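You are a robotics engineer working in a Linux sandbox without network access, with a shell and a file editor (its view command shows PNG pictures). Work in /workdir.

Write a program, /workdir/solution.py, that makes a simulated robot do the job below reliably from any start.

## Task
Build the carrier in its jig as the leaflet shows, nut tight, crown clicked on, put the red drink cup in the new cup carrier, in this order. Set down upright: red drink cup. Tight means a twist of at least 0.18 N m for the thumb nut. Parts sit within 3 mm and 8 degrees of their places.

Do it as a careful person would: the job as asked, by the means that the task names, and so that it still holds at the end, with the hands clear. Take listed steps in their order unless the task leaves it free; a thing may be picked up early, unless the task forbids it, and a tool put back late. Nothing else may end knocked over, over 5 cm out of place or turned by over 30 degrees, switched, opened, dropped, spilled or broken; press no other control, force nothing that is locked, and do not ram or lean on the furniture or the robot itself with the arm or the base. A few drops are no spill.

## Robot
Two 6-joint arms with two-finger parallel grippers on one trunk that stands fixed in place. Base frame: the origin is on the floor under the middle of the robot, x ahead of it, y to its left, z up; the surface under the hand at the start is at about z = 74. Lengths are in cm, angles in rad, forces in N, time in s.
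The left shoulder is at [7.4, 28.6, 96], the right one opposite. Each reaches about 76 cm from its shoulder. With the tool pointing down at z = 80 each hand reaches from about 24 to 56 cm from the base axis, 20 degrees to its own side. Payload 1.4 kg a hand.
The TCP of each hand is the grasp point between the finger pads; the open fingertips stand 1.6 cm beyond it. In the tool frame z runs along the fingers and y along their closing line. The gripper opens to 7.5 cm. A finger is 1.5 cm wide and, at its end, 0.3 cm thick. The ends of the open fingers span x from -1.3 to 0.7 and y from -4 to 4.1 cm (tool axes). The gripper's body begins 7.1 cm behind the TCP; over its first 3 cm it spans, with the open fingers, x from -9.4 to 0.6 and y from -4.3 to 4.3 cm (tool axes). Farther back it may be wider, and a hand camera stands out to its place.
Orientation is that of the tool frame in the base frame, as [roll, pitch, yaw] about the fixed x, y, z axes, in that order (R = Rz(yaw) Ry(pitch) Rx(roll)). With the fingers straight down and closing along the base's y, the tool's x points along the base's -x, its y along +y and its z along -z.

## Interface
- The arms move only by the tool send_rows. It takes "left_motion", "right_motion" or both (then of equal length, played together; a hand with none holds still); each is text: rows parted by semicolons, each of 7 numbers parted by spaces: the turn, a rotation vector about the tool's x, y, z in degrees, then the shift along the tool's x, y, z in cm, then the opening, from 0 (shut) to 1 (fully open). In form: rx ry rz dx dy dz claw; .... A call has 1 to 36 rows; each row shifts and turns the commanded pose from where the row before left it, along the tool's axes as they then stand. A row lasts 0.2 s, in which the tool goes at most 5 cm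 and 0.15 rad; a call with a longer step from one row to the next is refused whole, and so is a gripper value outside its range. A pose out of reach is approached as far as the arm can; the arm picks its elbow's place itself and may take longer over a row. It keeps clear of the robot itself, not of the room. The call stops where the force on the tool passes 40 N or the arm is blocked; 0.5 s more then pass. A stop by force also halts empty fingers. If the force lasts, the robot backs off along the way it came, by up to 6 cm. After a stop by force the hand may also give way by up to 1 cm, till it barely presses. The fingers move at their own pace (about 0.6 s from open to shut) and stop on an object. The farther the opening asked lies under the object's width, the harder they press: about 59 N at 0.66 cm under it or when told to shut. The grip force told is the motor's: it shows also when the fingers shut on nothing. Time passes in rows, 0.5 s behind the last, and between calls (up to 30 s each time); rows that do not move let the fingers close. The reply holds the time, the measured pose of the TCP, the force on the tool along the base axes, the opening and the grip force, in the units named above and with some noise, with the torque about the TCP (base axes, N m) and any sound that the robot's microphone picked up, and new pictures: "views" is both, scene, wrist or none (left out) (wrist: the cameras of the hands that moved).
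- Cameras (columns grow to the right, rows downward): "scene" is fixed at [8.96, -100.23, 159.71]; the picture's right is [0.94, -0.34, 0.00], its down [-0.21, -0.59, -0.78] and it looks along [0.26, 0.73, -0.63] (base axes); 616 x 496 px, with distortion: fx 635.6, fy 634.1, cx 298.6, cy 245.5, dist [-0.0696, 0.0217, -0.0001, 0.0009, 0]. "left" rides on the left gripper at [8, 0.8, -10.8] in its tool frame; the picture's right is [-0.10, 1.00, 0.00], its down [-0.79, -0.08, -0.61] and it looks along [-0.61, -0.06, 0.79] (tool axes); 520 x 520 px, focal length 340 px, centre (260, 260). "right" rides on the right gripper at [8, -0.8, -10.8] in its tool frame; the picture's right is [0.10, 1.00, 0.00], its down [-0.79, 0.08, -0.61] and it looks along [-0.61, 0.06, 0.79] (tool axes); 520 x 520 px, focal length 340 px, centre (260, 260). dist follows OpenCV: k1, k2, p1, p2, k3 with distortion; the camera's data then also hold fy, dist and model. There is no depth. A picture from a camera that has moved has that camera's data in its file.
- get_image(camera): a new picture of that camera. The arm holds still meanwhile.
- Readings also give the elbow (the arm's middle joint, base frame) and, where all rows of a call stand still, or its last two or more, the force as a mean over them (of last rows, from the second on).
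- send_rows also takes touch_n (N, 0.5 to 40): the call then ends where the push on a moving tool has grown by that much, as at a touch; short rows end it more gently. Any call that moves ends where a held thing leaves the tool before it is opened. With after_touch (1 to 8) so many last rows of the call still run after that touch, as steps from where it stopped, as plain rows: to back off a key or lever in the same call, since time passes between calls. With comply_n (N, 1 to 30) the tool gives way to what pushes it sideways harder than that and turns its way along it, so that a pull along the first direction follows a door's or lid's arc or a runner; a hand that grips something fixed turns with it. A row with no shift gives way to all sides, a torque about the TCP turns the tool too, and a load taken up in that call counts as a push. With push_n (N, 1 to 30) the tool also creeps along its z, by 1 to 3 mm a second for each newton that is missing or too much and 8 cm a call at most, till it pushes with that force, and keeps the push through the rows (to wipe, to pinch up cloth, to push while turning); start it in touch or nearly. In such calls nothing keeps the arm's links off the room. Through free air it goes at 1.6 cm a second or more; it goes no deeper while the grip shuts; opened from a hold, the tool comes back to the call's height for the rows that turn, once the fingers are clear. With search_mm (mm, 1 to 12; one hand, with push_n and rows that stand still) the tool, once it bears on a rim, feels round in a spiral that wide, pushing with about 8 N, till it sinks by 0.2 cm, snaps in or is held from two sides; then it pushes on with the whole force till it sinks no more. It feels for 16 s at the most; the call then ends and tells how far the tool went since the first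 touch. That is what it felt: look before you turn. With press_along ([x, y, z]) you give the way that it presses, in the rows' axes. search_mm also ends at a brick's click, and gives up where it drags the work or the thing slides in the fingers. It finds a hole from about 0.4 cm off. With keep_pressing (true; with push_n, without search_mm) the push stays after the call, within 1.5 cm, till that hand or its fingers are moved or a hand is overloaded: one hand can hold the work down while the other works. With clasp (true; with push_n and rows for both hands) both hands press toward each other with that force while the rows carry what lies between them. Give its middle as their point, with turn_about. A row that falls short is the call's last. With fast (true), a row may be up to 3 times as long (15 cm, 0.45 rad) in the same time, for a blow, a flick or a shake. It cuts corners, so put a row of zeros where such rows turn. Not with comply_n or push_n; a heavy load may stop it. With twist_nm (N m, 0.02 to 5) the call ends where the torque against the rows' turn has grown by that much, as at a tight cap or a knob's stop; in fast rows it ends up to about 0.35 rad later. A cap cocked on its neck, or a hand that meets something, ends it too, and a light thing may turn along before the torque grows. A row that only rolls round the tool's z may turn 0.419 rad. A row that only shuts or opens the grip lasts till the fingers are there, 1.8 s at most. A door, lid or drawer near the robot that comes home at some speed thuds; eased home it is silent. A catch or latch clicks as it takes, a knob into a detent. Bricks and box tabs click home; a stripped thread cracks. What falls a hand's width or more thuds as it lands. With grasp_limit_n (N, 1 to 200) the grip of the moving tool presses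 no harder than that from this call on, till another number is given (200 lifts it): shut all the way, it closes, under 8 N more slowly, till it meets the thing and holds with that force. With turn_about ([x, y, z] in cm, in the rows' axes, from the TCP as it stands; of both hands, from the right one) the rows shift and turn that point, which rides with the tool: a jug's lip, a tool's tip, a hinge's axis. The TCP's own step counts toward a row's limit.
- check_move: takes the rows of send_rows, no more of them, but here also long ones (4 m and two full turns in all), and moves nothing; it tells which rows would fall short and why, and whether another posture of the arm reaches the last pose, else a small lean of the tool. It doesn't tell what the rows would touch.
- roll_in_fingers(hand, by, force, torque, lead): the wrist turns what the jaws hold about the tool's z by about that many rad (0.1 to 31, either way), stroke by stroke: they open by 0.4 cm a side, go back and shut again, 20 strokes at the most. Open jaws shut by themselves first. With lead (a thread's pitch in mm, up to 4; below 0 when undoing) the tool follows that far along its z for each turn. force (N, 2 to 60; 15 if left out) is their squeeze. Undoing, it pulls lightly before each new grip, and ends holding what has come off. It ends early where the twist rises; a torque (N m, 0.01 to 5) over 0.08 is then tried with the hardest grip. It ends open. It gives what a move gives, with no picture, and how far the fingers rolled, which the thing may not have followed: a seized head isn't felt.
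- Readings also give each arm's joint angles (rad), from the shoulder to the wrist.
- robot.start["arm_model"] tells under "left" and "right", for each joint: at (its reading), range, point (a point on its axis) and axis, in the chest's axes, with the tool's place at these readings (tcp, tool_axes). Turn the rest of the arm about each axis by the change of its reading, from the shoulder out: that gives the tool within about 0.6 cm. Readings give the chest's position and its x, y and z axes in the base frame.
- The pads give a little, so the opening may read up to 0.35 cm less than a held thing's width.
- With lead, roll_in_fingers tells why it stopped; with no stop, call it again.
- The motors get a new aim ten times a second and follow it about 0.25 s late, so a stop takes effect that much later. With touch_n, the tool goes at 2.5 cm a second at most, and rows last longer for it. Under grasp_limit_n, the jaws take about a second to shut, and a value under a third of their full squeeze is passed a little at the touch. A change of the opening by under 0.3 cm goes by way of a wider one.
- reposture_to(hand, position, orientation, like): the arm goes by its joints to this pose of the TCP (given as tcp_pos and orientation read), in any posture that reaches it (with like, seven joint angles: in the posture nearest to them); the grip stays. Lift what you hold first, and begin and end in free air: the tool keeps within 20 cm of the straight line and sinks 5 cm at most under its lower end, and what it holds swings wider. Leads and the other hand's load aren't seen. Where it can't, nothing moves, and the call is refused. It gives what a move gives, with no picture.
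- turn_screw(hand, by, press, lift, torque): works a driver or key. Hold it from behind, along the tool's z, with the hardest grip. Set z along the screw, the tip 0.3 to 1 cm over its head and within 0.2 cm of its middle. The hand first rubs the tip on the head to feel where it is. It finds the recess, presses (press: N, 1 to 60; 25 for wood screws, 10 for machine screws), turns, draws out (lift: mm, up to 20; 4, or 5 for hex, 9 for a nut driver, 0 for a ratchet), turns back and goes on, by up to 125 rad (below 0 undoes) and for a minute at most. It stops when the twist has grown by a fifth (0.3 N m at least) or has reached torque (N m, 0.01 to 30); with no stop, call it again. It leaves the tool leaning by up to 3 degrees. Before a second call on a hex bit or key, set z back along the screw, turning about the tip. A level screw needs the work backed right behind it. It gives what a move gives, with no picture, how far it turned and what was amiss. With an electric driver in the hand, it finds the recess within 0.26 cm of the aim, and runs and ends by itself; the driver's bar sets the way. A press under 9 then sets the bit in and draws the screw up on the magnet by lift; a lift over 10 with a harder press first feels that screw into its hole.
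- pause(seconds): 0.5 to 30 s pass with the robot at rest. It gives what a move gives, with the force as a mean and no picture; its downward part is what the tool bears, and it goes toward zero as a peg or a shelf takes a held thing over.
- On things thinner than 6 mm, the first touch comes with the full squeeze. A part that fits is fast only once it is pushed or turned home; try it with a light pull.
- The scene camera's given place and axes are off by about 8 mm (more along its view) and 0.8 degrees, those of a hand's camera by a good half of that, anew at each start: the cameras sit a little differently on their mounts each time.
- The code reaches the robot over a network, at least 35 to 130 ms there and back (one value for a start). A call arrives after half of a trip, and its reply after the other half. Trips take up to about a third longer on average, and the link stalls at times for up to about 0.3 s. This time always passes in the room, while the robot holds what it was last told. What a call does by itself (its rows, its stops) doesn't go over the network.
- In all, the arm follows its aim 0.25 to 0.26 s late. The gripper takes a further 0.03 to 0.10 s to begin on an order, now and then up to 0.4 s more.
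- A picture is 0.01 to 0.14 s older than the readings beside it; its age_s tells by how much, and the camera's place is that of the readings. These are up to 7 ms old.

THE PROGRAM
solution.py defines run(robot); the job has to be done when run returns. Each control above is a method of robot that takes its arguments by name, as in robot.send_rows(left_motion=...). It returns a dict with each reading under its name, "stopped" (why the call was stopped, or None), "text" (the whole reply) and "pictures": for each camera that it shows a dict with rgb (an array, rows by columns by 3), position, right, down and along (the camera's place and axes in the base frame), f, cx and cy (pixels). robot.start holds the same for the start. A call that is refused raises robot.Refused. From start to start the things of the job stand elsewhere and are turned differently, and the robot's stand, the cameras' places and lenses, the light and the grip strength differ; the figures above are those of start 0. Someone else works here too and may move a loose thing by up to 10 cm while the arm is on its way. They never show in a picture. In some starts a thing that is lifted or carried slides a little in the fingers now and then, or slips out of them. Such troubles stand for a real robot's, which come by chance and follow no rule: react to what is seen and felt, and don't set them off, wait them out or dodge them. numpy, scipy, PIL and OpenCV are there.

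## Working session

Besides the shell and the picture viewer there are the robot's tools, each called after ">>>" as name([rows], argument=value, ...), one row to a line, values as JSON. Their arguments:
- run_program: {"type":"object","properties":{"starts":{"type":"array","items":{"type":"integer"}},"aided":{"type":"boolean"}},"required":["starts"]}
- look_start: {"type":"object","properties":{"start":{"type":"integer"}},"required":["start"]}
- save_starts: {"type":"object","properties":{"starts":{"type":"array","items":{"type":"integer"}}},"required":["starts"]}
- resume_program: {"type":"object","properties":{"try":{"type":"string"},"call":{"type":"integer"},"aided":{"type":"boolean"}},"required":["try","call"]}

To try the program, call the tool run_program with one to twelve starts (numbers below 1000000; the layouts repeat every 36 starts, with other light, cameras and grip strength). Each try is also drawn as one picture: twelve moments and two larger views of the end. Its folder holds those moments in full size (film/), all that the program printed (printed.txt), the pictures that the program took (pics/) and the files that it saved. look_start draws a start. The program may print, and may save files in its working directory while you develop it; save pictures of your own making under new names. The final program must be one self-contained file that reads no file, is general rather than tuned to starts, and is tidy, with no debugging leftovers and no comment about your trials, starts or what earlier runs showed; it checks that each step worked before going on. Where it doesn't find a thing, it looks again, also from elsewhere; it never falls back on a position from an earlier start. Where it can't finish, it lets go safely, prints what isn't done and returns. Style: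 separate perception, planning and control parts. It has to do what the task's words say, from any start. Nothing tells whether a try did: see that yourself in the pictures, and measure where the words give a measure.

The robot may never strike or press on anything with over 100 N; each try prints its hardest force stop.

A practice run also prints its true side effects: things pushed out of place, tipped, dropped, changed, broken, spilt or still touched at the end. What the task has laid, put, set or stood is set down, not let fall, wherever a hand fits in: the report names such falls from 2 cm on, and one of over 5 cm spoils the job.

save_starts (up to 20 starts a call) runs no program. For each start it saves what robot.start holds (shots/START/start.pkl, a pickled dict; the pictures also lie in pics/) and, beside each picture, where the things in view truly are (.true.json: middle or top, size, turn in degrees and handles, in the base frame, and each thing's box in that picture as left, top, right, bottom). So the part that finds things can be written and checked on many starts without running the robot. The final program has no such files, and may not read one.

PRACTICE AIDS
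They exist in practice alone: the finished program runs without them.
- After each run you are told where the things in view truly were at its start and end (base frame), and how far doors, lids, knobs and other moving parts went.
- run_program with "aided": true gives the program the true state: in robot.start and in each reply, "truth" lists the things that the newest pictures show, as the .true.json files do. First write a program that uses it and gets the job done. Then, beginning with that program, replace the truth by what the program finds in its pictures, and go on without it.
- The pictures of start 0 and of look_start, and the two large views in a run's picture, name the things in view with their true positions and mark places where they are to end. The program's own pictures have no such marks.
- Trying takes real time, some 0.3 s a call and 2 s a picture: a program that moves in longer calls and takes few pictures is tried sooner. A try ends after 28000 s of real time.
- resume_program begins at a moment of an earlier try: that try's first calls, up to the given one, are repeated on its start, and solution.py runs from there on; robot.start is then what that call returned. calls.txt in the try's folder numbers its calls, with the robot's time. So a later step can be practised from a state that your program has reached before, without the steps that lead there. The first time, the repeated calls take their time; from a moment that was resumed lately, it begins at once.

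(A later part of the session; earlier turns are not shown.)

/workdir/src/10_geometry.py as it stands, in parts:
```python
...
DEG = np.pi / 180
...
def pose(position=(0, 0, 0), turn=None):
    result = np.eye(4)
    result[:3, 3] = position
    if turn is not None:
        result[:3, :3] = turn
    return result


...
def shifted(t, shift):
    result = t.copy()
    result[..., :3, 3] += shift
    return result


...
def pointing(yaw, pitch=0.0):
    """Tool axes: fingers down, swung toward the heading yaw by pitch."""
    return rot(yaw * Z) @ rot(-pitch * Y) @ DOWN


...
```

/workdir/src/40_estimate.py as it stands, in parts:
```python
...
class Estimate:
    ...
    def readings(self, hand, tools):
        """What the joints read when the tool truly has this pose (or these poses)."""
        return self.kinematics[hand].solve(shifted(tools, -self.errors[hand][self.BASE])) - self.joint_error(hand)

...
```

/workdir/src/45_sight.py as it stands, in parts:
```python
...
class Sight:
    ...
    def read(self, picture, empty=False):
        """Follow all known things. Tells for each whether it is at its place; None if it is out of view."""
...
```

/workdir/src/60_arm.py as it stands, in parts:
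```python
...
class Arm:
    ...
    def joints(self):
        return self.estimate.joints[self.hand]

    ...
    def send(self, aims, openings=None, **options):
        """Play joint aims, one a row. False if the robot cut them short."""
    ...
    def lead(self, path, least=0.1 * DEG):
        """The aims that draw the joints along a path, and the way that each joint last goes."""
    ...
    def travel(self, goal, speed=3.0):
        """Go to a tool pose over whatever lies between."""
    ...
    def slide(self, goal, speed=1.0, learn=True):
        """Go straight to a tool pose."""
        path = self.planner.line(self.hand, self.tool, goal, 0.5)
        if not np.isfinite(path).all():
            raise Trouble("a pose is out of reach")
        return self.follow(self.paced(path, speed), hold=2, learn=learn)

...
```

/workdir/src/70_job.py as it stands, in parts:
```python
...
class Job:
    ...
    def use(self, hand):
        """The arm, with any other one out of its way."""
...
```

```bash
cd /workdir; cat src/60_arm.py src/70_job.py
```

```text
# ======================================================================================
# Control: one soft arm
# ======================================================================================

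class Trouble(Exception):
    """A step did not work as planned."""


class Arm:
    """Drives an arm by its joints. Friction makes each joint stop short of its aim, so the aim leads by that lag."""

    LAG = np.array([0.35, 1.35, 0.9, 1.35, 0.95, 0.8]) * DEG
    STIFFNESS = np.array([80, 80, 80, 10, 10, 10.0])

    def __init__(self, robot, estimate, planner, hand):
        self.robot, self.estimate, self.planner, self.hand = robot, estimate, planner, hand
        self.kinematics = estimate.kinematics[hand]
        self.aim, self.sure = self.kinematics.zero, False
        self.lag = {1: self.LAG.copy(), -1: self.LAG.copy()}
        self.opening = FULL_OPENING
        self.note(robot.start)

    @property
    def joints(self):
        return self.estimate.joints[self.hand]

    @property
    def tool(self):
        return self.estimate.tool(self.hand)

    def note(self, reply):
        self.reply = reply
        self.width, self.force = reply[f"{self.hand}_width"], np.array(reply[f"{self.hand}_force"])
        self.torque = np.array(reply[f"{self.hand}_torque"])
        self.estimate.moved(self.hand, np.array(reply[f"{self.hand}_joint angles"])[Kinematics.JOINTS])

    def send(self, aims, openings=None, **options):
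        """Play joint aims, one a row. False if the robot cut them short."""
        openings = [self.opening] * len(aims) if openings is None else openings
        rows, last = [], self.kinematics.forward(self.aim)
        for aim, opening in zip(aims, openings):
            aim = np.clip(aim, self.kinematics.low + [0, 0, 0.27, 0, 0, 0] + 0.004, self.kinematics.high - 0.004)
            twist = twist_between(last, self.kinematics.forward(aim))
            count = int(max(np.linalg.norm(twist[:3]) / 0.14, np.linalg.norm(twist[3:]) / 4.6)) + 1
            for share in np.arange(1, count + 1) / count:
                tool = self.kinematics.forward(self.aim + share * (aim - self.aim))
                step, last = inverse(last) @ tool, tool
                numbers = [*rotvec(step) / DEG, *step[:3, 3], np.clip(opening / FULL_OPENING, 0, 1)]
                rows.append(" ".join(f"{number:.5f}" for number in numbers))
            self.aim, self.opening = aim, opening
        for first in range(0, len(rows), 36):
            reply = self.robot.send_rows(**{f"{self.hand}_motion": ";".join(rows[first:first + 36])}, **options)
            self.note(reply)
            if reply["stopped"] or any("out of reach" in key for key in reply):
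                log("STOPPED", self.hand, reply["stopped"], [k for k in reply if "out of" in k])  #D
                self.aim, self.sure = self.joints, False
                return False
        return True

    def anchor(self):
        """Make the robot's aim known again, by sending it to where the arm is. Only in free air."""
        self.aim = np.clip(self.joints, self.kinematics.low + 0.02, self.kinematics.high - 0.02)
        tool = self.kinematics.forward(self.aim)
        self.note(self.robot.reposture_to(hand=self.hand, position=tool[:3, 3].tolist(),
                                          orientation=Rotation.from_matrix(tool[:3, :3]).as_euler("xyz").tolist(),
                                          like=np.insert(self.aim, 2, 0).tolist()))
        self.sure = True

    def lead(self, path, least=0.1 * DEG):
        """The aims that draw the joints along a path, and the way that each joint last goes."""
        at, aim, way, aims = self.joints.copy(), self.aim.copy(), np.zeros(6), []
        for joints in path:
            for sign in (1, -1):
                going = sign * (joints - at) > least
                aim[going], at[going], way[going] = (joints + sign * self.lag[sign])[going], joints[going], sign
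            aims.append(aim.copy())
        return aims, way

    def follow(self, path, hold=0, learn=True):
        """Go along joint readings, one a row."""
        if not np.isfinite(path).all():
            raise Trouble("a pose is out of reach")
        before = self.joints
        aims, way = self.lead(path)
        done = self.send(aims + aims[-1:] * hold)
        if done and learn:
            for sign in (1, -1):
                seen = np.clip(sign * (self.aim - self.joints), -0.3 * DEG, 2.2 * self.LAG + 0.3 * DEG)
                moved = (way == sign) & (abs(self.joints - before) > 0.2 * DEG)
                self.lag[sign][moved] += 0.6 * (seen - self.lag[sign])[moved]
                stuck = (way == sign) & ~moved
                self.lag[sign][stuck] = np.minimum(self.lag[sign] + 0.08 * DEG, 2.2 * self.LAG + 0.3 * DEG)[stuck]
        return done

    def paced(self, path, speed):
        """The path thinned out to rows of about speed cm, with a gentle start and end."""
        path = np.vstack([self.joints, path])
        tools = [self.kinematics.forward(joints) for joints in path]
        twists = np.array([twist_between(a, b) for a, b in zip(tools, tools[1:])])
        lengths = np.maximum(np.linalg.norm(twists[:, 3:], axis=1), 28 * np.linalg.norm(twists[:, :3], axis=1)) + 1e-6
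        ways = unit(twists[:, 3:])
        corners = np.r_[0, (ways[1:] * ways[:-1]).sum(1) < 0.7] * (lengths > 0.1)
        along = np.r_[0, np.cumsum(lengths + 0.8 * speed * corners)]
        phase = np.linspace(0, 1, int(1.25 * along[-1] / speed) + 3)[1:]
        marks = along[-1] * (phase - 0.25 * np.sin(2 * np.pi * phase) / (2 * np.pi))
        return np.array([np.interp(marks, along, column) for column in path.T]).T

    def travel(self, goal, speed=3.0):
        """Go to a tool pose over whatever lies between."""
        if not self.sure:
            self.anchor()
        path = self.planner.route(self.hand, goal, max(self.width, self.opening))
        if path is None:
            raise Trouble("there is no free way")
        if not self.follow(self.paced(path, speed), hold=1):
            raise Trouble("the arm was stopped on its way")

    def slide(self, goal, speed=1.0, learn=True):
        """Go straight to a tool pose."""
        path = self.planner.line(self.hand, self.tool, goal, 0.5)
        if not np.isfinite(path).all():
            raise Trouble("a pose is out of reach")
        return self.follow(self.paced(path, speed), hold=2, learn=learn)

    def settle(self, goal, point, tolerance, tries=5):
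        """Correct until a point of the tool is within tolerance of where the goal has it."""
        for _ in range(tries):
            miss = apply(goal, point) - apply(self.tool, point)
            turn = np.linalg.norm(rotvec(goal[:3, :3] @ self.tool[:3, :3].T))
            log("   settle", miss * 10, round(turn / DEG, 2))  #D
            if np.linalg.norm(miss * [1, 1, 0.6]) < tolerance and turn < 1.0 * DEG:
                return True
            self.follow(self.estimate.readings(self.hand, goal)[None], hold=3)
        return False

    def grip(self, opening, force=200):
        self.send([self.aim], [opening], grasp_limit_n=force)

    def push(self, force):
        """Lean on the fingertips with this much more force, by aiming the springy joints beyond them."""
        tip = apply(self.kinematics.forward(self.joints), TIP)
        more = self.kinematics.jacobian(self.joints, tip)[3:].T @ force / 100 / self.STIFFNESS
        return self.send([self.aim + share * more for share in (0.25, 0.5, 0.75, 1, 1, 1)])

    def picture(self):
        self.send([self.aim], views="wrist")
        return Picture(self.reply["pictures"][self.hand], self.hand, self.width)


# ======================================================================================
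# The job
# ======================================================================================

@dataclass
class Seat:
    """Where a part belongs on its base. Above that it is free of all from clear on, meets its guide
    at entry, and is let go at rest; play is its room to the sides."""
    base: str
    offset: tuple
    clear: float
    entry: float
    rest: float
    play: float


SEATS = {
    "sole": Seat("jig", (0, 0, 1.2), 0.8, 0.3, -0.2, 0.2),
    "ballast": Seat("sole", (0, 0, 0.4), 4.7, 2.25, -0.2, 0.075),
    "magnet 1": Seat("ballast", (0, 2.61, 0), 1.0, 1.0, 0.1, 0.05),
    "magnet 2": Seat("ballast", (0, -2.61, 0), 1.0, 1.0, 0.1, 0.05),
    "shell": Seat("sole", (0, 0, 0.4), 4.7, 2.45, -0.2, 0.04),
    "washer": Seat("sole", (0, 0, 2.9), 2.2, 2.2, 0.2, 0.05),
    "nut": Seat("sole", (0, 0, 3.4), 1.7, 1.7, 0.6, 0.05),
    "crown": Seat("shell", (0, 0, 2.5), 2.2, 1.5, 0.0, 0.09),
    "cup": Seat("crown", (0, 0, 2.6), 1.0, 1.0, -0.2, 0.3),
}

TWIST = 0.35

# Points of the table to look at, for the left arm: x, y, the tool's heading and pitch, and the opening.
SURVEY = ((44, 8, -20, 14, 7.5), (28, 6, -25, 4, 4.5), (27, 32, 0, 4, 7.5), (44, 33, 5, 14, 6.0),
          (60, 36, 8, 25, 7.5), (59, 12, -15, 25, 7.5), (36, 44, 20, 8, 7.5), (53, 46, 20, 22, 7.5))


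class Job:
    def __init__(self, robot):
        self.estimate = Estimate(robot.start)
        self.sight, self.planner = Sight(self.estimate), Planner(self.estimate)
        self.arms = {hand: Arm(robot, self.estimate, self.planner, hand) for hand in HANDS}
        self.parked = {hand: False for hand in HANDS}
        self.done = []

    # ---- looking

    def use(self, hand):
        """The arm, with any other one out of its way."""
        for other, side in zip(HANDS, (1, -1)):
            if other != hand and not self.parked[other]:
                self.arms[other].travel(pose((24, 44 * side, 100), pointing(0.6 * side, 0.1)), speed=4.0)
                self.parked[other] = True
        if hand:
            self.parked[hand] = False
            return self.arms[hand]

    def look(self, arm, empty=False):
        picture = arm.picture()
        seen = self.sight.read(picture, empty)
        for thing, there in seen.items():
            if there is False and not (thing.built or thing.holder) and thing.misses > min(thing.sightings - 1, 2):
                log("lost", thing.name)  #D
                self.estimate.forget(thing)
        for thing in self.estimate.things.values():
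            if thing.pose is None:
                seen[thing] = self.sight.find(picture, thing)
        debug_look(self, picture, seen)  #D
        return seen

    def survey(self, things):
        """Look over the table until these things are known."""
        for hand, side in zip(HANDS, (1, -1)):
            for count, (x, y, yaw, pitch, opening) in enumerate(SURVEY):
                missing = [thing for thing in things if thing.pose is None]
                mine = [thing for thing in missing if len(things) == 1 or
                        (thing.name in ("cup", "crown", "nut", "washer", "crown board")) == (hand == "right")]
                if not mine and (count >= 4 or len(things) == 1):
                    break
                arm, axes = self.use(hand), pointing(side * yaw * DEG, pitch * DEG)
                eye = np.array([x, side * y, TABLE + 1]) - 39 * axes @ [-np.sin(13 * DEG), 0, np.cos(13 * DEG)]
                arm.opening = opening
                arm.travel(pose(eye - axes @ camera_mount(hand)[:3, 3], axes), speed=4.0)
                self.look(arm, empty=True)

    def inspect(self, point, distance, headings=(0, -20, 20, -45, 45)):
        """Look at a point with the hand on its side, or else the other. None if neither can."""
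        hands = sorted(HANDS, key=lambda hand: np.linalg.norm(point - self.arms[hand].kinematics.base) + 8 * self.parked[hand])
        for hand in hands:
            view = self.planner.view(hand, point, distance, headings=headings)
            if view is not None:
                arm = self.use(hand)
                arm.opening = FULL_OPENING
                arm.travel(view, speed=4.0)
                return self.look(arm, empty=True)
        return None

    def locate(self, thing):
        """Find a thing again: around where it was, then all over the table."""
        if thing.last is not None:
            for distance, shift, headings in ((32, (0, 0), (0, -20, 20)), (28, (-9, 0), (0, -20, 20)),
                                              (28, (2, 8), (-45, -20)), (28, (2, -8), (45, 20))):
                if thing.pose is None:
                    self.inspect(np.r_[thing.last[:2, 3] + shift, TABLE + 2], distance, headings)
        if thing.pose is None:
            self.survey([thing])
        if thing.pose is None:
            raise Trouble(f"the {thing.name} is nowhere to be seen")

    # ---- picking up

    def seat(self, thing):
        seat = SEATS[thing.name]
        return self.estimate[seat.base].pose @ pose(seat.offset)

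    def pick(self, thing, move):
        arm, grip, estimate = self.use(move.hand), move.grip, self.estimate
        planned = thing.pose

        def goal(rise):
            return shifted(spun(thing.pose, move.lift_spin) @ grip.tool, rise * Z)

        def confirm(empty=False):
            there = self.look(arm, empty).get(thing)
            if there is False and thing.pose is not None:
                there = self.look(arm).get(thing)
            if thing.pose is not None and there is False:
                estimate.forget(thing)
            if thing.pose is None or gap(thing.pose, planned) > 1.5 or \
                    np.linalg.norm(np.cross(thing.pose[:3, 2], planned[:3, 2])) > 0.3 or thing.sightings < 2:
                raise Trouble(f"the {thing.name} is not as it was")
            return there

        over = apply(thing.pose, shape_points(thing.shape))[:, 2].max() - apply(goal(0), TIP)[2]
        arm.opening = max(grip.approach, 4.5)
        arm.travel(self.planner.raised(arm.hand, goal(over), 6))
        confirm(empty=True)
        arm.opening = grip.approach
        arm.slide(goal(over + 3), speed=1.5)
        confirm()
        arm.slide(goal(over + 0.7))
        if not confirm():
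            estimate.forget(thing)
            raise Trouble(f"the {thing.name} does not show under the hand")
        arm.settle(goal(over + 0.4), TIP, 0.2)
        arm.slide(goal(-0.1), speed=0.7, learn=False)
        confirm()
        log("before grip", (arm.tool - goal(0))[:3, 3] * 10, arm.force)  #D
        estimate.hand_over(thing, arm.hand)
        arm.grip(0)
        log("gripped", arm.width, arm.force)  #D
        if abs(arm.width - grip.width) > 0.5:
            estimate.forget(thing)
            raise Trouble(f"the fingers missed the {thing.name}")
        estimate.loosen(thing, [2 * DEG, 1 * DEG, 2 * DEG, 0.06, 0.25, 0.04])
        touch = apply(spun(np.eye(4), move.lift_spin) @ grip.tool, TIP)
        lever = thing.pose[:3, :3] @ touch
        rows = np.zeros((1, len(estimate.covariance)))
        rows[0, thing.slots] = np.r_[np.cross(lever, Y), Y]
        estimate.impose(rows, -apply(thing.pose, touch)[1:2], [0.04 if grip.width > 1 else 0.1], wary=False)
        self.look(arm)
        arm.slide(shifted(arm.tool, 2.5 * Z), speed=0.8)
        self.watch(arm, thing)

    def watch(self, arm, thing):
        """Look at a held thing, which may have slid in the fingers."""
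        for slack in (0.1, 1.0, 2.5):
            self.estimate.loosen(thing, slack * np.array([3 * DEG, 4 * DEG, 3 * DEG, 0.25, 0.05, 0.25]))
            if self.look(arm).get(thing) is not False:
                return
        raise Trouble(f"the {thing.name} is not in the hand")

    # ---- setting down

    def offset(self, thing):
        """From the thing's seat to the thing."""
        return self.estimate.place(thing)[:3, 3] - self.seat(thing)[:3, 3]

    def holding(self, thing, move, place, rise):
        """The tool's pose at which the held thing is level and by rise over a place."""
        turn = heading(spun(place, move.set_spin) @ move.grip.tool @ thing.pose)
        if thing.shape.period:
            turn -= wrap(turn - heading(place), thing.shape.period)
        return pose(place[:3, 3] + rise * Z, rot(turn * Z)) @ inverse(thing.pose)

    def insert(self, thing, move):
        arm, seat, estimate = self.arms[move.hand], SEATS[thing.name], self.estimate

        def goal(rise, aside=0.0):
            return shifted(self.holding(thing, move, self.seat(thing), rise), aside)

        arm.travel(self.planner.raised(arm.hand, goal(seat.clear + 1.0), 2.5), speed=1.5 if thing.name == "cup" else 2.5)
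        self.watch(arm, thing)
        arm.slide(goal(seat.clear + 1.0))
        self.watch(arm, thing)
        debug_mark(self, "over " + thing.name, move)  #D
        for attempt in range(10):
            aside = (attempt > 2) * 0.04 * attempt ** 0.7 * rot(2.4 * attempt * Z) @ X
            arm.slide(goal(seat.entry + 0.35, aside), speed=0.7)
            self.watch(arm, thing)
            arm.settle(goal(seat.entry + 0.3, aside), thing.pose[:3, 3], 0.5 * seat.play + 0.03)
            log("hover", self.offset(thing) * 10, arm.force)  #D
            arm.slide(goal(seat.entry - 0.6, aside), speed=0.4, learn=False)
            log("lowered", self.offset(thing) * 10, arm.force)  #D
            estimate.jostle(0.08, 0.4 * DEG)
            self.watch(arm, thing)
            log("seen", self.offset(thing) * 10)  #D
            if self.offset(thing)[2] < seat.entry - (0.25 if seat.entry > 0.5 else 0.13):
                break
            arm.slide(goal(seat.entry + 1.5))
        else:
            raise Trouble(f"the {thing.name} does not go in")
        arm.slide(goal(seat.rest), speed=0.5, learn=False)
        log("down", self.offset(thing) * 10, arm.force)  #D
        estimate.jostle(0.08, 0.4 * DEG)
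        self.watch(arm, thing)
        log("seen", self.offset(thing) * 10)  #D
        thing.built = True
        estimate.jostle(0.06, 0.3 * DEG)
        self.release(arm, thing, move.grip)
        log("released", self.offset(thing) * 10, lean(thing.pose) / DEG)  #D
        if thing.name not in ("nut", "crown"):
            self.tie(thing)

    def release(self, arm, thing, grip):
        self.estimate.hand_over(thing, None)
        self.estimate.loosen(thing, [1 * DEG] * 3 + [0.08, 0.08, 0.2])
        arm.grip(grip.release)
        over = apply(thing.pose, shape_points(thing.shape))[:, 2].max() - apply(arm.tool, TIP)[2]
        arm.slide(shifted(arm.tool, (over + 1.5) * Z), speed=0.8)
        arm.opening = FULL_OPENING
        arm.slide(self.planner.raised(arm.hand, arm.tool, 2), speed=0.8)
        self.look(arm)

    def tie(self, thing):
        """Take in that a thing sits on its seat."""
        seat, parts = SEATS[thing.name], [0, 1, 3, 4, 5]
        spread = np.array([0.3 * DEG, 0.3 * DEG, 0, 0.6 * seat.play, 0.6 * seat.play, 0.02])
        change = np.r_[np.cross(thing.pose[:3, 2], self.seat(thing)[:3, 2]), -self.offset(thing)]
        ok = self.estimate.impose(self.estimate.relative_rows(thing, self.estimate[seat.base])[parts], change[parts], spread[parts])
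        log("tied", ok)  #D

    def set_down(self, thing, move, place):
        arm = self.arms[move.hand]
        arm.travel(self.holding(thing, move, place, 2.0), speed=1.5 if thing.name == "cup" else 2.5)
        self.watch(arm, thing)
        arm.slide(self.holding(thing, move, place, -0.2), speed=0.5, learn=False)
        self.release(arm, thing, move.grip)

    # ---- the steps

    def mount(self, thing):
        self.locate(thing)
        moves = self.planner.moves(thing, thing.pose, self.seat(thing))
        if not moves:
            relay = self.planner.relay(thing, self.seat(thing))
            if not relay:
                raise Trouble(f"no grip brings the {thing.name} to its place")
            log("relay", relay[0].hand, relay[1][:3, 3])  #D
            self.pick(thing, relay[0])
            self.set_down(thing, *relay)
            return self.mount(thing)
        log("move", thing.name, moves[0].hand, moves[0].cost, np.arccos(-moves[0].grip.tool[2, 2]) / DEG)  #D
        self.pick(thing, moves[0])
        self.insert(thing, moves[0])

    def tighten(self, nut):
        """Run the nut down stroke by stroke; turn slowly near its seat, until the twist has grown by TWIST."""
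        move = self.planner.stroke(self.seat(nut), 0.4)
        arm, estimate, idle = self.use(move.hand), self.estimate, []
        log("stroke", move.hand, move.cost, np.arccos(-move.grip.tool[2, 2]) / DEG, (move.lift_spin - move.set_spin) / DEG)  #D

        def goal(spin, rise=0.0):
            return pose(nut.pose[:3, 3] + rise * Z, rot(spin * Z)) @ move.grip.tool

        def turn(first, last):
            spins = np.linspace(first, last, int((first - last) / (7 * DEG)) + 2)[1:]
            if not arm.follow(estimate.readings(arm.hand, np.array([goal(spin, -0.1) for spin in spins])), hold=1, learn=False):
                raise Trouble("the fingers came off the nut")
            return arm.torque[2] - (np.median(idle) if idle else 0.08)

        arm.opening = move.grip.approach
        arm.travel(goal(move.lift_spin, 2.5))
        self.look(arm)
        for _ in range(70):
            arm.slide(goal(move.lift_spin), speed=3.5)
            estimate.loosen(nut, [0.3 * DEG] * 3 + [0.03, 0.03, 0.05])
            estimate.jostle(0.1, 0.3 * DEG)
            self.look(arm)
            arm.settle(goal(move.lift_spin), TIP, 0.15, tries=2)
            height = self.offset(nut)[2]
            arm.grip(0, 20 if height > 0.12 else 200)
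            log("stroke", self.offset(nut) * 10, arm.width, arm.force)  #D
            if height > 0.12:
                twist = turn(move.lift_spin, move.set_spin)
                idle.append(arm.torque[2])
                log("  twist", twist)  #D
            else:
                spin, twist, loaded = move.lift_spin, 0.0, 0.0
                while spin > move.set_spin and loaded < 20 * DEG and twist < TWIST:
                    step = 8 * DEG if twist < 0.07 else max((TWIST - twist) / 8, 1.5 * DEG)
                    twist, spin, loaded = turn(spin, spin - step), spin - step, loaded + step * (twist >= 0.07)
                    log("  twist", spin / DEG, twist, (arm.aim - arm.joints)[5] / DEG, arm.width)  #D
            arm.grip(move.grip.release)
            if twist >= TWIST:
                break
        else:
            raise Trouble("the nut does not get tight")
        arm.slide(shifted(arm.tool, 3.5 * Z))
        self.look(arm)
        log("tight", self.offset(nut) * 10)  #D

    def click(self, crown):
        """Press the crown home with the shut fingertips on the floor of its pocket."""
        move = self.planner.stroke(self.seat(crown), 2.6)
        arm, spin = self.use(move.hand), (move.lift_spin + move.set_spin) / 2

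        def goal(rise):
            return pose(crown.pose[:3, 3] + rise * Z, rot(spin * Z)) @ move.grip.tool

        arm.opening = 0
        arm.travel(goal(2.5))
        self.look(arm)
        arm.slide(goal(-0.3), speed=0.6, learn=False)
        aim = arm.aim
        for _ in range(6):
            arm.push(-5 * Z)
            log("push", arm.force, (arm.tool - goal(0))[:3, 3] * 10, arm.reply["text"][-100:].split("\n")[-1])  #D
        arm.send([arm.aim + share * (aim - arm.aim) for share in (0.25, 0.5, 0.75, 1)])
        arm.slide(goal(2.5))
        arm.opening = FULL_OPENING
        self.estimate.loosen(crown, [2 * DEG, 2 * DEG, 0, 0.1, 0.1, 0.3])
        self.estimate.jostle(0.08, 0.4 * DEG)
        self.look(arm)
        log("clicked", self.offset(crown) * 10, lean(crown.pose) / DEG)  #D
        self.tie(crown)

    def recover(self):
        """After a mishap: empty the hands and lift them clear."""
        for arm in self.arms.values():
            if self.parked[arm.hand]:
                continue
            thing = self.estimate.load(arm.hand)
            if thing:
                self.estimate.forget(thing)
            arm.grip(min(arm.width + 1.5, FULL_OPENING))
            arm.slide(self.planner.raised(arm.hand, arm.tool, 6))

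    def build(self):
        if not self.done:
            self.survey(list(self.estimate.things.values()))
            self.done.append("survey")
        steps = [(self.mount, name) for name in SEATS]
        steps.insert(7, (self.tighten, "nut"))
        steps.insert(9, (self.click, "crown"))
        for step, name in steps[len(self.done) - 1:]:
            debug_mark(self, name if step == self.mount else step.__name__)  #D
            for attempt in range(6):
                try:
                    step(self.estimate[name])
                    break
                except Trouble as trouble:
                    log("TROUBLE", trouble)  #D
                    self.recover()
                    if attempt == 5:
                        raise
            self.done.append(name)
        self.use(None)


def run(robot):
    job = Job(robot)
    try:
        job.build()
    except Trouble as trouble:
        print("Not done:", trouble)
```

```bash
cd /workdir; ls; ls dev dev/scr; cat dev/build.py; cat dev/sum.sh dev/lg.sh; wc dev/*.py; ls runs 2>/dev/null | tail -20
```

```text
dev
pics
runs
shots
solution.py
src
start0
dev:
SAVE
__pycache__
a.txt
b.txt
build.py
c_ballast.png
c_crown.png
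c_cup.png
c_jig.png
c_magnet.png
c_nut.png
c_shell.png
c_sole.png
c_washer.png
cal1.pkl
cal1.py
cal2.pkl
cal2.py
cal3.py
cal4.py
calib.py
cfg.json
ex.py
exp_control.py
fing.py
fit0.py
hooks.py
joints.py
kin0.py
lg.sh
lib.py
m1.png
m2.png
mont.py
ov.py
scr
shape0.pkl
shape0.py
shape1.py
shape2.py
shapes_p.py
sub.py
sum.sh
t_near.py
t_orient.py
t_plan.py
t_stat.py
t_survey.py
tab.py
zo.py
zoom.py

dev/scr:
near.py
roll1.py
roll2.py
views.py
import glob,sys,json
src=''.join(open(f).read() for f in sorted(glob.glob('/workdir/src/[0-9]*.py')))
if 'final' in sys.argv:
    src=''.join(l for l in src.splitlines(True) if not l.rstrip().endswith('#D'))
else:
    src+=open('/workdir/dev/hooks.py').read()
    json.dump(dict(a.split('=') for a in sys.argv[1:] if '=' in a),open('/workdir/dev/cfg.json','w'))
compile(src,'solution.py','exec')
open('/workdir/solution.py','w').write(src)
for d in /workdir/runs/$1_start${2:-*}; do echo "## ${d##*/}"; awk '
/=====/ && !/over/ {printf "%s| %s %s ", (h?"x" h " ":""), $1, $3; h=0}
/ hover /{h++}
/ move /{printf "%s ", substr($(NF-2),1,1) int($NF)}
/ released / || / clicked / || / tight /{s=$0; sub(/^ *[0-9]+ /,"",s); gsub(/ +/," ",s); sub(/released /,"",s); printf "%s ", s}
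/TROUBLE|STOPPED|lost|relay|tied False|SOUND|Error|END|flip|NOTE/{s=$0; gsub(/ +/," ",s); printf "{%s} ", substr(s,1,90)}
END{print ""}' $d/log.txt; done
# lg.sh run start from to
awk -v a=$3 -v b=$4 '$1>=a && $1<=b' /workdir/runs/$1_start$2/log.txt | grep -v "${5:-settle\|orient}" | sed 's/look \(.\) .*| [a-z 12]* true/\1 T/; s/ y[-0-9.]* t/ t/g' | tr -s ' ' | sed 's/\[ /[/g; s/ \]/]/g' | cut -c1-110
    9    32   440 dev/build.py
   22    41  1262 dev/cal1.py
   19    49   903 dev/cal2.py
   13    31   811 dev/cal3.py
   26    81  1767 dev/cal4.py
   46   174  3200 dev/calib.py
   58   173  2768 dev/ex.py
   51   114  2827 dev/exp_control.py
   54   167  3118 dev/fing.py
   58   141  3092 dev/fit0.py
   84   617  5215 dev/hooks.py
   19    71  1178 dev/joints.py
   61   146  2720 dev/kin0.py
   46   176  2984 dev/lib.py
   15    48   763 dev/mont.py
   10    49   429 dev/ov.py
   63   178  4537 dev/shape0.py
   27    63  1936 dev/shape1.py
   15    41  1205 dev/shape2.py
   11    23  2143 dev/shapes_p.py
   11    22   386 dev/sub.py
   24    63  1650 dev/t_near.py
    7    21   395 dev/t_orient.py
   26    74  1238 dev/t_plan.py
   16    45   795 dev/t_stat.py
   24    90  1310 dev/t_survey.py
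   11    46   789 dev/tab.py
    8    31   489 dev/zo.py
   10    28   435 dev/zoom.py
  844  2835 50785 total
010_start0
010_start1
010_start11
010_start5
011_start0
011_start1
011_start11
011_start5
012_start1
013_start1
014_start0
014_start1
014_start3
014_start5
015_start0
016_start0
017_start0
017_start1
017_start11
017_start5
```

View /workdir/start0/pics/000_scene.png

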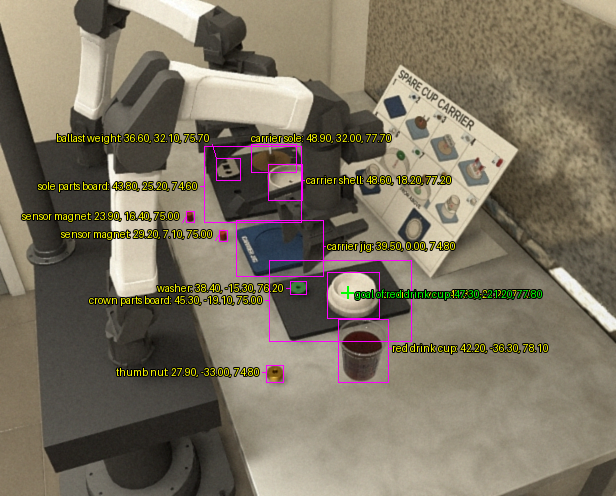

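```bash
cd /workdir; cat dev/hooks.py dev/lib.py dev/t_plan.py dev/zo.py dev/ov.py dev/sub.py; ls runs/017_start1 | head -30; ls shots | wc -l; du -sh runs; df -h /workdir | tail -1
```

```text
# ---------------- development hooks ----------------
import sys, os, json, pickle, time, traceback, copy
sys.path.insert(0, '/workdir/dev')
import ex
np.set_printoptions(precision=2, suppress=True, linewidth=200)
_D = dict(n=0, t0=time.time(), robot=None, truth={})
_cut = 0
_LOG = open('log.txt', 'w')
TN={'carrier jig':'jig','carrier sole':'sole','ballast weight':'ballast','sensor magnet':'magnet','carrier shell':'shell','washer':'washer','thumb nut':'nut','carrier crown':'crown','red drink cup':'cup','crown parts board':'crown board','sole parts board':'sole board'}
def log(*a):
    a = [round(float(x), 2) if isinstance(x, (float, np.floating)) else x for x in a]
    print(f"{_D['n']:4d}", *a, file=_LOG, flush=True)
class _Rec(ex.Rec):
    def save(s, n, k, r):
        if n != 'start': _D['n'] += 1
        ex.Rec.save(s, n, k, r)
        snd = {a: b for a, b in r.items() if 'sound' in a or 'hear' in a}
        if snd: log('SOUND', snd)
def _overlay(S, pic):
    E = S.estimate; im = pic.rgb[..., ::-1].copy()
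    for t in E.known():
        e = S.edges(pic, t, E.place(t))
        if len(e.points) < 1: continue
        o, c = e.measure(2.0)
        for u, ok in zip(e.pixels, (abs(o) < 1.1) & (c > .3)):
            cv2.circle(im, tuple(np.round(u * 4).astype(int)), 3, (255, 0, 255) if ok else (255, 255, 0), -1, cv2.LINE_AA, 2)
    return im
def debug_look(job, picture, seen):
    os.makedirs('ov', exist_ok=True)
    cv2.imwrite(f"ov/{_D['n']:04d}.jpg", _overlay(job.sight, picture)[:420])
    E = job.estimate; out = ''
    tr = _D['robot'].last.get('truth') or []
    if isinstance(tr, dict): tr = [x for v in tr.values() for x in (v if isinstance(v, list) else [v])]
    for x in tr:
        if x['name'] == 'carrier jig': _D['jig'] = np.array(x['centre']) * [1, 1, 0] + [0, 0, 74]
    f = _D.get('focus')
    if f and f in E.things and E[f].pose is not None and 'jig' in _D and E['jig'].pose is not None:
        t = E[f]; P = E.place(t); m = apply(P, [.8 if f == 'sole' else 0, 0, t.shape.height / 2]) - E['jig'].pose[:3, 3]
        c = [x for x in tr if TN.get(x['name']) == f.rstrip(' 12')]
        if c:
            x = min(c, key=lambda x: np.linalg.norm(m + _D['jig'] - x['centre']))
            out = f"| {f} true {np.array(x['centre']) - _D['jig']} y{x['yaw'] + 90} t{x['tilt']} est {m} y{(heading(P) - heading(E['jig'].pose)) / DEG:.1f} t{lean(P) / DEG:.1f}"
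    log('  look', picture.hand[0], ' '.join(('' if v else '-') + t.name.replace(' ', '')[:3] + t.name[-1] * (' ' in t.name) for t, v in seen.items() if v is not None and t.pose is not None), out)
    if os.path.exists('/workdir/dev/SAVE'): pickle.dump(_state(job), open(f"ov/{_D['n']:04d}.pkl", 'wb'))
def _plain(v):
    if isinstance(v, dict): return all(_plain(k) and _plain(x) for k, x in v.items())
    if isinstance(v, (list, tuple, set)): return all(map(_plain, v))
    return v is None or isinstance(v, (np.ndarray, np.generic, float, int, str, bool))
def _objs(job):
    return dict(job=job, est=job.estimate, sight=job.sight, plan=job.planner, **{'arm ' + h: a for h, a in job.arms.items()}, **{'thing ' + n: t for n, t in job.estimate.things.items()})
def _state(job):
    return {k: {a: copy.deepcopy(v) for a, v in vars(o).items() if _plain(v) and a != 'reply'} for k, o in _objs(job).items()}
def debug_mark(job, name, move=None):
    log('=====', name, f"clock {_D['robot'].last['clock']:.0f} real {time.time() - _D['t0']:.0f}")
    if name in job.estimate.things: _D['focus'] = name
    if name in ('tighten', 'click'): _D['focus'] = dict(tighten='nut', click='crown')[name]
    m = move and dict(vars(move), grip=dict(vars(move.grip)))
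    pickle.dump(dict(state=_state(job), n=_D['n'], start=_D['start'], name=name, move=m, focus=_D.get('focus'), jig=_D.get('jig')), open(f"ck_{_D['n']:04d}_{name.replace(' ', '_')}.pkl", 'wb'))
    stop = _D['cfg'].get('stop')
    if stop and name == stop: raise SystemExit
_run = run
def run(robot):
    cfg = _D['cfg'] = json.load(open('/workdir/dev/cfg.json'))
    robot = _D['robot'] = _Rec(robot)
    try:
        if 'arm_model' in robot.start and robot.start['clock'] < 0.01:
            _D['start'] = {k: v for k, v in robot.start.items() if k != 'pictures'}
            if cfg.get('script'): exec(open(cfg['script']).read(), dict(globals(), job=Job(robot), robot=robot))
            else: _run(robot)
        else:
            ck = pickle.load(open(cfg['ck'], 'rb')); _D['n'] = ck['n']; open('n0', 'w').write(str(ck['n'])); _D['focus'] = ck['focus']
            if ck['jig'] is not None: _D['jig'] = ck['jig']
            robot.start = _D['start'] = ck['start']; job = Job(robot)
            for k, o in _objs(job).items(): vars(o).update(ck['state'][k])
            for a in job.arms.values(): a.reply = robot.last
            move = ck['move'] and Move(**dict(ck['move'], grip=Grip(**ck['move']['grip'])))
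            if cfg.get('script'): exec(open(cfg['script']).read(), dict(globals(), job=job, move=move, robot=robot))
            else: job.build()
    except SystemExit: pass
    except Exception as e:
        log(traceback.format_exc()); print('EXC', repr(e)[:200])
    log('END', f"clock {robot.last['clock']:.0f} real {time.time() - _D['t0']:.0f}")
import sys,glob,time; sys.path.insert(0,'/workdir/dev')
import ex,kin0
from mont import mont
for _f in sorted(glob.glob('/workdir/src/[0-9]*.py')): exec(compile(open(_f).read(),_f,'exec'))
np.set_printoptions(precision=2,suppress=True,linewidth=170)
def overlay(S,pic,things=None,z=1):
    E=S.estimate;im=cv2.resize(pic.rgb[...,::-1].copy(),None,fx=z,fy=z,interpolation=cv2.INTER_CUBIC)
    for t in things or E.known():
        if t.pose is None: continue
        e=S.edges(pic,t,E.place(t))
        if len(e.points)<1: continue
        o,c=e.measure(2.0)
        for u,ok in zip(e.pixels,(abs(o)<1.1)&(c>.3)):
            cv2.circle(im,tuple(np.round(((u+.5)*z-.5)*4).astype(int)),4,(255,0,255) if ok else (255,255,0),-1,cv2.LINE_AA,2)
    return im
TN={'carrier jig':'jig','carrier sole':'sole','ballast weight':'ballast','sensor magnet':'magnet','carrier shell':'shell','washer':'washer','thumb nut':'nut','carrier crown':'crown','red drink cup':'cup','crown parts board':'crown board','sole parts board':'sole board'}
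def terr(t,place,truth):
    c=[x for x in truth if TN.get(x['name'])==t.name.rstrip(' 12')]
    if not c: return None
    m=apply(place,[.8 if t.name=='sole' else 0,0,t.shape.height/2+(.4 if t.name=='crown board' else 0)])
    x=min(c,key=lambda x:np.linalg.norm(m-x['centre']))
    return np.r_[m-x['centre'],wrap(heading(place)-(x['yaw']+90)*DEG,t.shape.period)/DEG if t.shape.period else 0,lean(place)/DEG-x['tilt']]
import pickle,functools
def log(*a): pass
@functools.lru_cache(4)
def rec(run): return ex.load(run)
def restore(run,n):
    """estimate, sight and picture as they were after the look of call n"""
    L=rec(run);ck=sorted(glob.glob(f'/workdir/runs/{run}/ck_*.pkl'));c=pickle.load(open(ck[0],'rb')) if ck else None
    st=c['start'] if c else L[0][2];off=0
    if 'arm_model' not in L[0][2] or L[0][2]['clock']>0.01: off=int(open(f'/workdir/runs/{run}/n0').read())
    S=pickle.load(open(f'/workdir/runs/{run}/ov/{n:04d}.pkl','rb'));E=Estimate(st);vars(E).update(S['est'])
    for k,t in E.things.items(): vars(t).update(S['thing '+k])
    d=L[n-off][2];h,p=list(d['pictures'].items())[0];pic=Picture(p,h,d[h+'_width']);pic.mask_gripper(E.mount(h))
    return E,Sight(E),pic,d
def looks(run): return [int(f[-8:-4]) for f in sorted(glob.glob(f'/workdir/runs/{run}/ov/*.pkl'))]
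def zoomed(S,pic,t,size=480,pad=1.25,gain=1):
    E=S.estimate;P=E.place(t);cam=E.camera(pic.hand);u=pic.project(cam,apply(P,shape_points(t.shape)))
    c=(u.min(0)+u.max(0))/2;r=(u.max(0)-u.min(0)).max()/2*pad+4;z=size/2/r
    M=np.array([[z,0,size/2-z*c[0]],[0,z,size/2-z*c[1]]])
    im=cv2.warpAffine(np.clip(pic.rgb[...,::-1]*float(gain),0,255).astype(np.uint8),M,(size,size),flags=cv2.INTER_CUBIC)
    e=S.edges(pic,t,P)
    if len(e.points):
        o,cl=e.measure(2.0)
        for p,ok in zip(e.pixels@M[:,:2].T+M[:,2],(abs(o)<1.1)&(cl>.3)): cv2.circle(im,tuple(np.round(p*4).astype(int)),5,(255,0,255) if ok else (255,255,0),-1,cv2.LINE_AA,2)
    return im
from lib import *
def world(s):
    st=kin0.start(s);E=Estimate(st);tr=kin0.truth(s);n=0
    for k,v in tr.items():
        if k not in TN: continue
        for x in v:
            name=TN[k]
            if name=='magnet': n+=1;name+=f' {n}'
            t=E[name];R=rot((x['yaw']+90)*DEG*Z) if t.shape.period else np.eye(3)
            c=np.array(x['centre'])-R@[.8*(name=='sole'),0,t.shape.height/2+(.4 if name=='crown board' else 0)]
            if t.shape.flat: c[2]=74
            t.pose=pose(c,R)
    return E
if __name__=='__main__':
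  for s in map(int,sys.argv[1:]):
    E=world(s);P=Planner(E);J=E['jig'].pose;out=f'{s:2d}';t0=time.time()
    for name,g in (('sole',(0,0,1.2)),('ballast',(0,0,1.6)),('magnet 1',(0,2.6,1.9)),('magnet 2',(0,-2.6,1.9)),('shell',(0,0,1.6)),('washer',(0,0,4.3)),('nut',(0,0,4.5)),('crown',(0,0,4.1)),('cup',(0,0,6.7))):
        t=E[name]
        if t.pose is None: continue
        goal=J@pose(g);m=P.moves(t,t.pose,goal)
        if m:
            m=m[0];a=goal@pose(turn=rot(m.set_spin*Z))@m.grip.tool
            out+=f' {name[:3]}:{m.hand[0]}{np.arccos(-a[2,2])/DEG:.0f}/{m.cost:.1f}'
        else: out+=f' {name[:3]}:NONE   '
        t.pose=goal
    print(out,f'{time.time()-t0:.0f}s',flush=True)
from lib import *
ims=[];lab=[]
for a in sys.argv[1:]:
    run,n,name,*g=a.split(':');r,s=run.split('_');E,S,pic,d=restore(f'{r}_start{s}',int(n));t=E[name.replace('_',' ')]
    if g and 'f' in g[-1]:
        E.loosen(t,[.03,.03,.05,.2,.2,.2]);rows,root,fit=S.match(pic,t);E.absorb(rows,root,fit);a+=f' {fit.support:.2f}'
    ims.append(zoomed(S,pic,t,gain=float(g[0]) if g and g[0]!='f' else 1));lab.append(a)
mont(ims,'/workdir/dev/m1.png',min(4,len(ims)) if len(ims)!=6 else 3,480,lab)
import sys,glob
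from mont import mont
run=sys.argv[1];a=sys.argv[2:]
fs=sorted(glob.glob(f'/workdir/runs/{run}/ov/*.jpg'));n=lambda f:int(f[-8:-4])
sel=[]
for x in a:
    if '-' in x: lo,hi=map(int,x.split('-'));sel+=[f for f in fs if lo<=n(f)<=hi]
    else: sel+=[f for f in fs if n(f)==int(x)]
c=min(len(sel),4 if len(sel)>6 or len(sel)==4 else 3)
mont(sel,'/workdir/dev/m1.png',c,520 if c<4 else 480,[str(n(f)) for f in sel])
def sub(p,*pairs):
    p='/workdir/'+p;s=open(p).read()
    for a,b in zip(pairs[::2],pairs[1::2]):
        assert s.count(a)==1,(s.count(a),a[:80])
        s=s.replace(a,b)
    open(p,'w').write(s)
def cut(p,a,b,new):
    p='/workdir/'+p;s=open(p).read()
    assert s.count(a)==1,(s.count(a),a)
    i=s.index(a);j=s.index(b,i+1) if b else len(s)
    open(p,'w').write(s[:i]+new+s[j:])
calls.txt
ck_0020_sole.pkl
ck_0038_over_sole.pkl
ck_0049_ballast.pkl
ck_0067_over_ballast.pkl
ck_0082_magnet_1.pkl
ck_0099_over_magnet_1.pkl
ck_0153_magnet_2.pkl
ck_0170_over_magnet_2.pkl
ck_0200_shell.pkl
ck_0218_over_shell.pkl
ck_0233_washer.pkl
ck_0275_over_washer.pkl
ck_0290_nut.pkl
ck_0307_over_nut.pkl
ck_0322_tighten.pkl
ck_0522_crown.pkl
ck_0541_over_crown.pkl
ck_0566_click.pkl
ck_0579_cup.pkl
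ck_0597_over_cup.pkl
film
film.png
log.txt
ov
pics
printed.txt
rec.pkl
solution.py
36
1.4G	runs
/dev/vda        252G  3.0G   79G   4% /
```

```bash
cd /workdir; bash dev/sum.sh 017; bash dev/lg.sh 017 1 99 153
```

```text
## 017_start0
{ 7 lost crown board} | 20 sole l3 [ 0.47 -0.05 0.55] 0.16 x3 | 69 ballast l3 [-0.54 -0.48 0.44] 0.22 x1 | 101 magnet l3 [-0.39 0.47 1.03] 0.31 x1 | 134 magnet r8 [-0.76 -0.92 2.23] 0.39 x1 | 168 shell l3 [-0.63 -0.25 -0.03] 0.18 x1 | 197 washer r3 [-0.22 -1.24 2.25] 0.28 x1 | 229 nut r3 [-0.91 -0.88 8.12] 0.89 x2 | 266 tighten tight [-0.57 -0.67 -0.38] | 461 crown r19 [0.75 0.05 2.07] 0.2 x1 | 489 click { 493 SOUND {'heard': 'snap'}} clicked [0.08 0.06 1.24] 0.35 | 502 cup r8 [ 0.16 0.06 -1.15] 1.86 { 533 END clock 1030 real 1122} 
## 017_start1
{ 7 lost sole board} | 20 sole l8 [-0.67 0.22 0.27] 0.22 x1 | 49 ballast l3 [-0.38 0.31 0.3 ] 0.2 x1 | 82 magnet l3 [-0.02 -0.88 1.74] 1.71 x5 | 153 magnet l3 [-0.04 -0.23 1.67] 1.14 x3 | 200 shell l3 [-0.53 -0.59 -0.33] 0.22 x1 | 233 washer l3 { 236 TROUBLE the washer is not as it was} l3 { 254 TROUBLE the fingers missed the washer} l3 { 264 lost crown board} [-0.22 0.21 1.68] 0.47 x1 | 290 nut l3 [-0.53 -0.46 7.43] 0.23 x1 | 322 tighten tight [-0.48 0.17 -0.22] | 522 crown r19 [0.45 0.14 2.86] 0.18 x2 | 566 click { 571 SOUND {'heard': 'snap'}} clicked [ 0.07 -0.01 1.45] 0.3 | 579 cup r19 [1.44 1.33 2.4 ] 0.43 { 613 END clock 1087 real 1199} 
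## 017_start11
| 20 sole l18 [ 0.09 -0.4 0.5 ] 0.06 x1 | 53 ballast l13 [-0.23 -0.42 0.22] 0.28 x1 | 85 magnet r8 [ 1.09 -0.39 2.35] 0.85 x2 | 128 magnet r3 [ 0.07 -0.77 1.64] 0.78 x1 | 159 shell l8 [-0.98 -0.77 0.51] 0.24 x1 | 193 washer r3 [ 0.45 -0.4 1.42] 0.4 x3 | 242 nut r3 [-0.26 0.28 7.12] 0.34 x1 | 273 tighten tight [ 0.61 -0.39 -0.25] | 479 crown r19 [-0.01 0.67 2.44] 0.32 x1 | 510 click { 513 SOUND {'heard': 'snap'}} clicked [0.14 0.21 1.26] 0.36 | 522 cup r8 [0.73 0.78 2.44] 0.22 { 556 END clock 1026 real 1151} 
## 017_start5
| 20 sole l8 [0.28 0.23 0.57] 0.15 x2 | 54 ballast l3 [-0.46 0.87 0.45] 0.3 x1 | 87 magnet l8 [-0.68 0.86 1.8 ] 0.32 x1 | 120 magnet l3 [-0.34 -1.37 2.69] 0.38 x1 | 151 shell l8 [ 0.63 -0.18 0.22] 0.08 x1 | 188 washer { 188 relay right [35. 0. 74.]} l3 [-0.07 -0.14 1.13] 0.23 x1 | 243 nut l8 [-1.27 1.02 7.59] 0.83 x2 | 285 tighten tight [-1.11 0.35 0.32] | 460 crown r20 [0.6 0.06 2.81] 0.36 x2 | 502 click { 506 SOUND {'heard': 'snap'}} clicked [ 0.21 -0.02 1.13] 0.56 | 515 cup r19 [3.62 0.28 0.42] 1.58 { 548 END clock 1031 real 1103} 
 99 l T [-0.5 -2.3 4.8] t1 est [-0.43 -2.37 4.64] t1.0
 99 ===== over magnet 1 clock 186 real 194
 101 l T [-0.2 -2.5 4.3] t1 est [-0.12 -2.54 4.14] t0.7
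 106 hover [-0.1 1.04 13.25] [-0.9 -1.1 -2.]
 107 lowered [2.32 -0.55 7.89] [-0.4 0.1 3.9]
 108 l T [0.2 -2.6 3.6] t1 est [0.23 -2.66 3.46] t0.2
 108 seen [2.45 -0.7 8.28]
 111 l T [0.2 -2.6 4.2] t1 est [0.22 -2.68 4.13] t0.3
 116 hover [0.46 -1.27 13.95] [4.8 -3.5 -0.3]
 117 lowered [0.95 -0.43 7.71] [-0.2 -1. 2.3]
 118 l T [0.1 -2.6 3.6] t1 est [0.16 -2.64 3.47] t0.8
 118 seen [1.83 -0.47 8.51]
 121 l T [0. -2.5 4.2] t1 est [0.03 -2.56 4.15] t0.2
 126 hover [-2.13 1.84 10.21] [-3.4 2.1 0.1]
 127 lowered [3.28 -0.99 8.34] [-3.4 2.6 1.5]
 128 l T [0.3 -2.7 3.6] t1 est [0.38 -2.69 3.51] t0.6
 128 seen [3.99 -1. 8.86]
 131 l T [0.2 -2.7 4.5] t1 est [0.27 -2.73 4.46] t0.5
 135 hover [0.47 1.13 12.7] [0.2 -0.5 -3.3]
 136 lowered [0.88 0.4 7.98] [-0.1 0.1 0.6]
 137 l T [0. -2.6 3.5] t1 est [0.03 -2.62 3.4] t0.4
 137 seen [0.32 -0.32 7.87]
 140 l T [0. -2.6 4.2] t1 est [-0.01 -2.6 4.19] t0.4
 145 hover [-1.12 -0.23 13.22] [4.4 -3.3 -0.6]
 146 lowered [-1.12 -0.21 7.13] [-0.6 0.7 1.6]
 147 l T [-0.1 -2.5 3.4] t1 est [-0.06 -2.58 3.31] t0.4
 147 seen [-0.61 0.07 6.99]
 148 down [3.06 -1.85 4.6] [-4.7 3.3 0.7]
 149 l T [0.2 -2.7 3.1] t1 est [0.24 -2.8 3.01] t0.7
 149 seen [1.87 -1.71 3.99]
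 153 l T [0.2 -2.7 2.6] t0 est [0.11 -2.73 2.78] t1.7
 153 released [-0.02 -0.88 1.74] 1.71
 153 tied True
 153 ===== magnet 2 clock 262 real 273
 153 move magnet 2 left 1.95 3.0
```

```bash
cd /workdir; cat > dev/scr/steps.py <<'EOF'
out=[]
for hand,p,yaw,pitch in (('left',(40,3,88),-0.5,0.05),('left',(50,5,88),0.8,0.25),('right',(42,-2,88),0.3,0.05),('right',(33,-12,88),-0.9,0.05)):
    arm=job.use(hand); g=pose(p,pointing(yaw,pitch))
    arm.travel(shifted(g,2*Z))
    for step,rows in ((0.2,1),(0.2,3),(0.1,1),(0.4,2)):
        arm.slide(shifted(g,2*Z)); arm.slide(g)
        rec=[]
        for k in range(1,9):
            path=job.estimate.readings(hand,np.array([shifted(g,-step*(k-1+(i+1)/rows)*Z) for i in range(rows)]))
            j0=arm.joints.copy(); aims,way=arm.lead(path,0.0) if 0 else (None,None)
            q0=job.estimate.readings(hand,shifted(g,-step*(k-1)*Z))
            a0=arm.aim.copy()
            arm.send([a0+q-q0 for q in path]+[a0+path[-1]-q0]*1)
            rec.append(np.r_[(arm.aim-arm.joints)/DEG,(arm.tool-shifted(g,-step*k*Z))[:3,3]*10,(path[-1]-q0)/DEG])
        out.append((hand,p,step,rows,np.array(rec)))
pickle.dump(out,open('steps.pkl','wb'))
EOF
python3 dev/build.py script=/workdir/dev/scr/steps.py
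```

```text
(no output)
```

>>> run_program(starts=[1], aided=true)

```text
start 1: the program ran to its end; ended at 59 s after 44 calls; force stops 0; side effects: none; picture: runs/018_start1/film.png
truly, at the start (base frame, cm): carrier jig middle [44.5, 10.0, 74.8], turned -90.0 degrees; carrier sole middle [53.7, 44.6, 77.7], turned -105.0 degrees; ballast weight middle [41.8, 47.3, 75.7], turned -105.0 degrees; sensor magnet middle [30.3, 14.8, 75.0], turned 28.0 degrees; sensor magnet middle [28.6, 28.7, 75.0], turned -100.0 degrees; carrier shell middle [50.5, 31.2, 77.2], turned -105.0 degrees; washer middle [37.5, -6.6, 76.2], turned -85.0 degrees; thumb nut middle [29.2, 6.7, 74.8], turned -139.0 degrees; carrier crown middle [52.1, -8.2, 77.0], turned -77.0 degrees; red drink cup middle [42.5, -26.3, 78.1], turned -169.0 degrees; new cup carrier top [52.1, -8.2, 77.8], turned -77.0 degrees; crown parts board middle [44.8, -9.5, 75.0], turned -85.0 degrees; sole parts board middle [47.3, 39.1, 74.6], turned -105.0 degrees
truly, at the end (base frame, cm): carrier jig middle [44.5, 10.0, 74.8], turned -90.0 degrees; carrier sole middle [53.7, 44.6, 77.7], turned -105.0 degrees; ballast weight middle [41.8, 47.3, 75.7], turned -105.0 degrees; sensor magnet middle [30.3, 14.8, 75.0], turned 28.0 degrees; sensor magnet middle [28.6, 28.7, 75.0], turned -100.0 degrees; carrier shell middle [50.5, 31.2, 77.2], turned -105.0 degrees; washer middle [37.5, -6.6, 76.2], turned -85.0 degrees; thumb nut middle [29.2, 6.7, 74.8], turned -139.0 degrees; carrier crown middle [52.1, -8.2, 77.0], turned -77.0 degrees; red drink cup middle [42.5, -26.3, 78.1], turned -169.0 degrees; new cup carrier top [52.1, -8.2, 77.8], turned -77.0 degrees; crown parts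 board middle [44.8, -9.5, 75.0], turned -85.0 degrees; carrier leaflet middle [76.7, 8.0, 87.3], turned -92.0 degrees; sole parts board middle [47.3, 39.1, 74.6], turned -105.0 degrees
EXC Trouble('there is no free way')
```

```bash
cd /workdir; python3 - <<'EOF'
s=open('dev/scr/steps.py').read()
s=s.replace("('right',(42,-2,88),0.3,0.05),('right',(33,-12,88),-0.9,0.05)","('right',(42,-8,88),0.3,0.05),('right',(40,-22,88),-0.9,0.05)").replace("('left',(50,5,88),0.8,0.25)","('left',(50,15,88),0.5,0.25)")
s=s.replace("    arm.travel(shifted(g,2*Z))\n","    try: arm.travel(shifted(g,2*Z))\n    except Trouble: continue\n").replace("\npickle.dump","\n        pickle.dump")
open('dev/scr/steps.py','w').write(s)
EOF
cat runs/018_start1/log.txt | tail -12
```

```text
  44 Traceback (most recent call last):
  File "solution.py", line 1887, in run
    if cfg.get('script'): exec(open(cfg['script']).read(), dict(globals(), job=Job(robot), robot=robot))
                          ~~~~^^^^^^^^^^^^^^^^^^^^^^^^^^^^^^^^^^^^^^^^^^^^^^^^^^^^^^^^^^^^^^^^^^^^^^^^^^
  File "<string>", line 4, in <module>
  File "solution.py", line 1408, in travel
    raise Trouble("there is no free way")
<run_path>.Trouble: there is no free way

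  44 END clock 59 real 30
```

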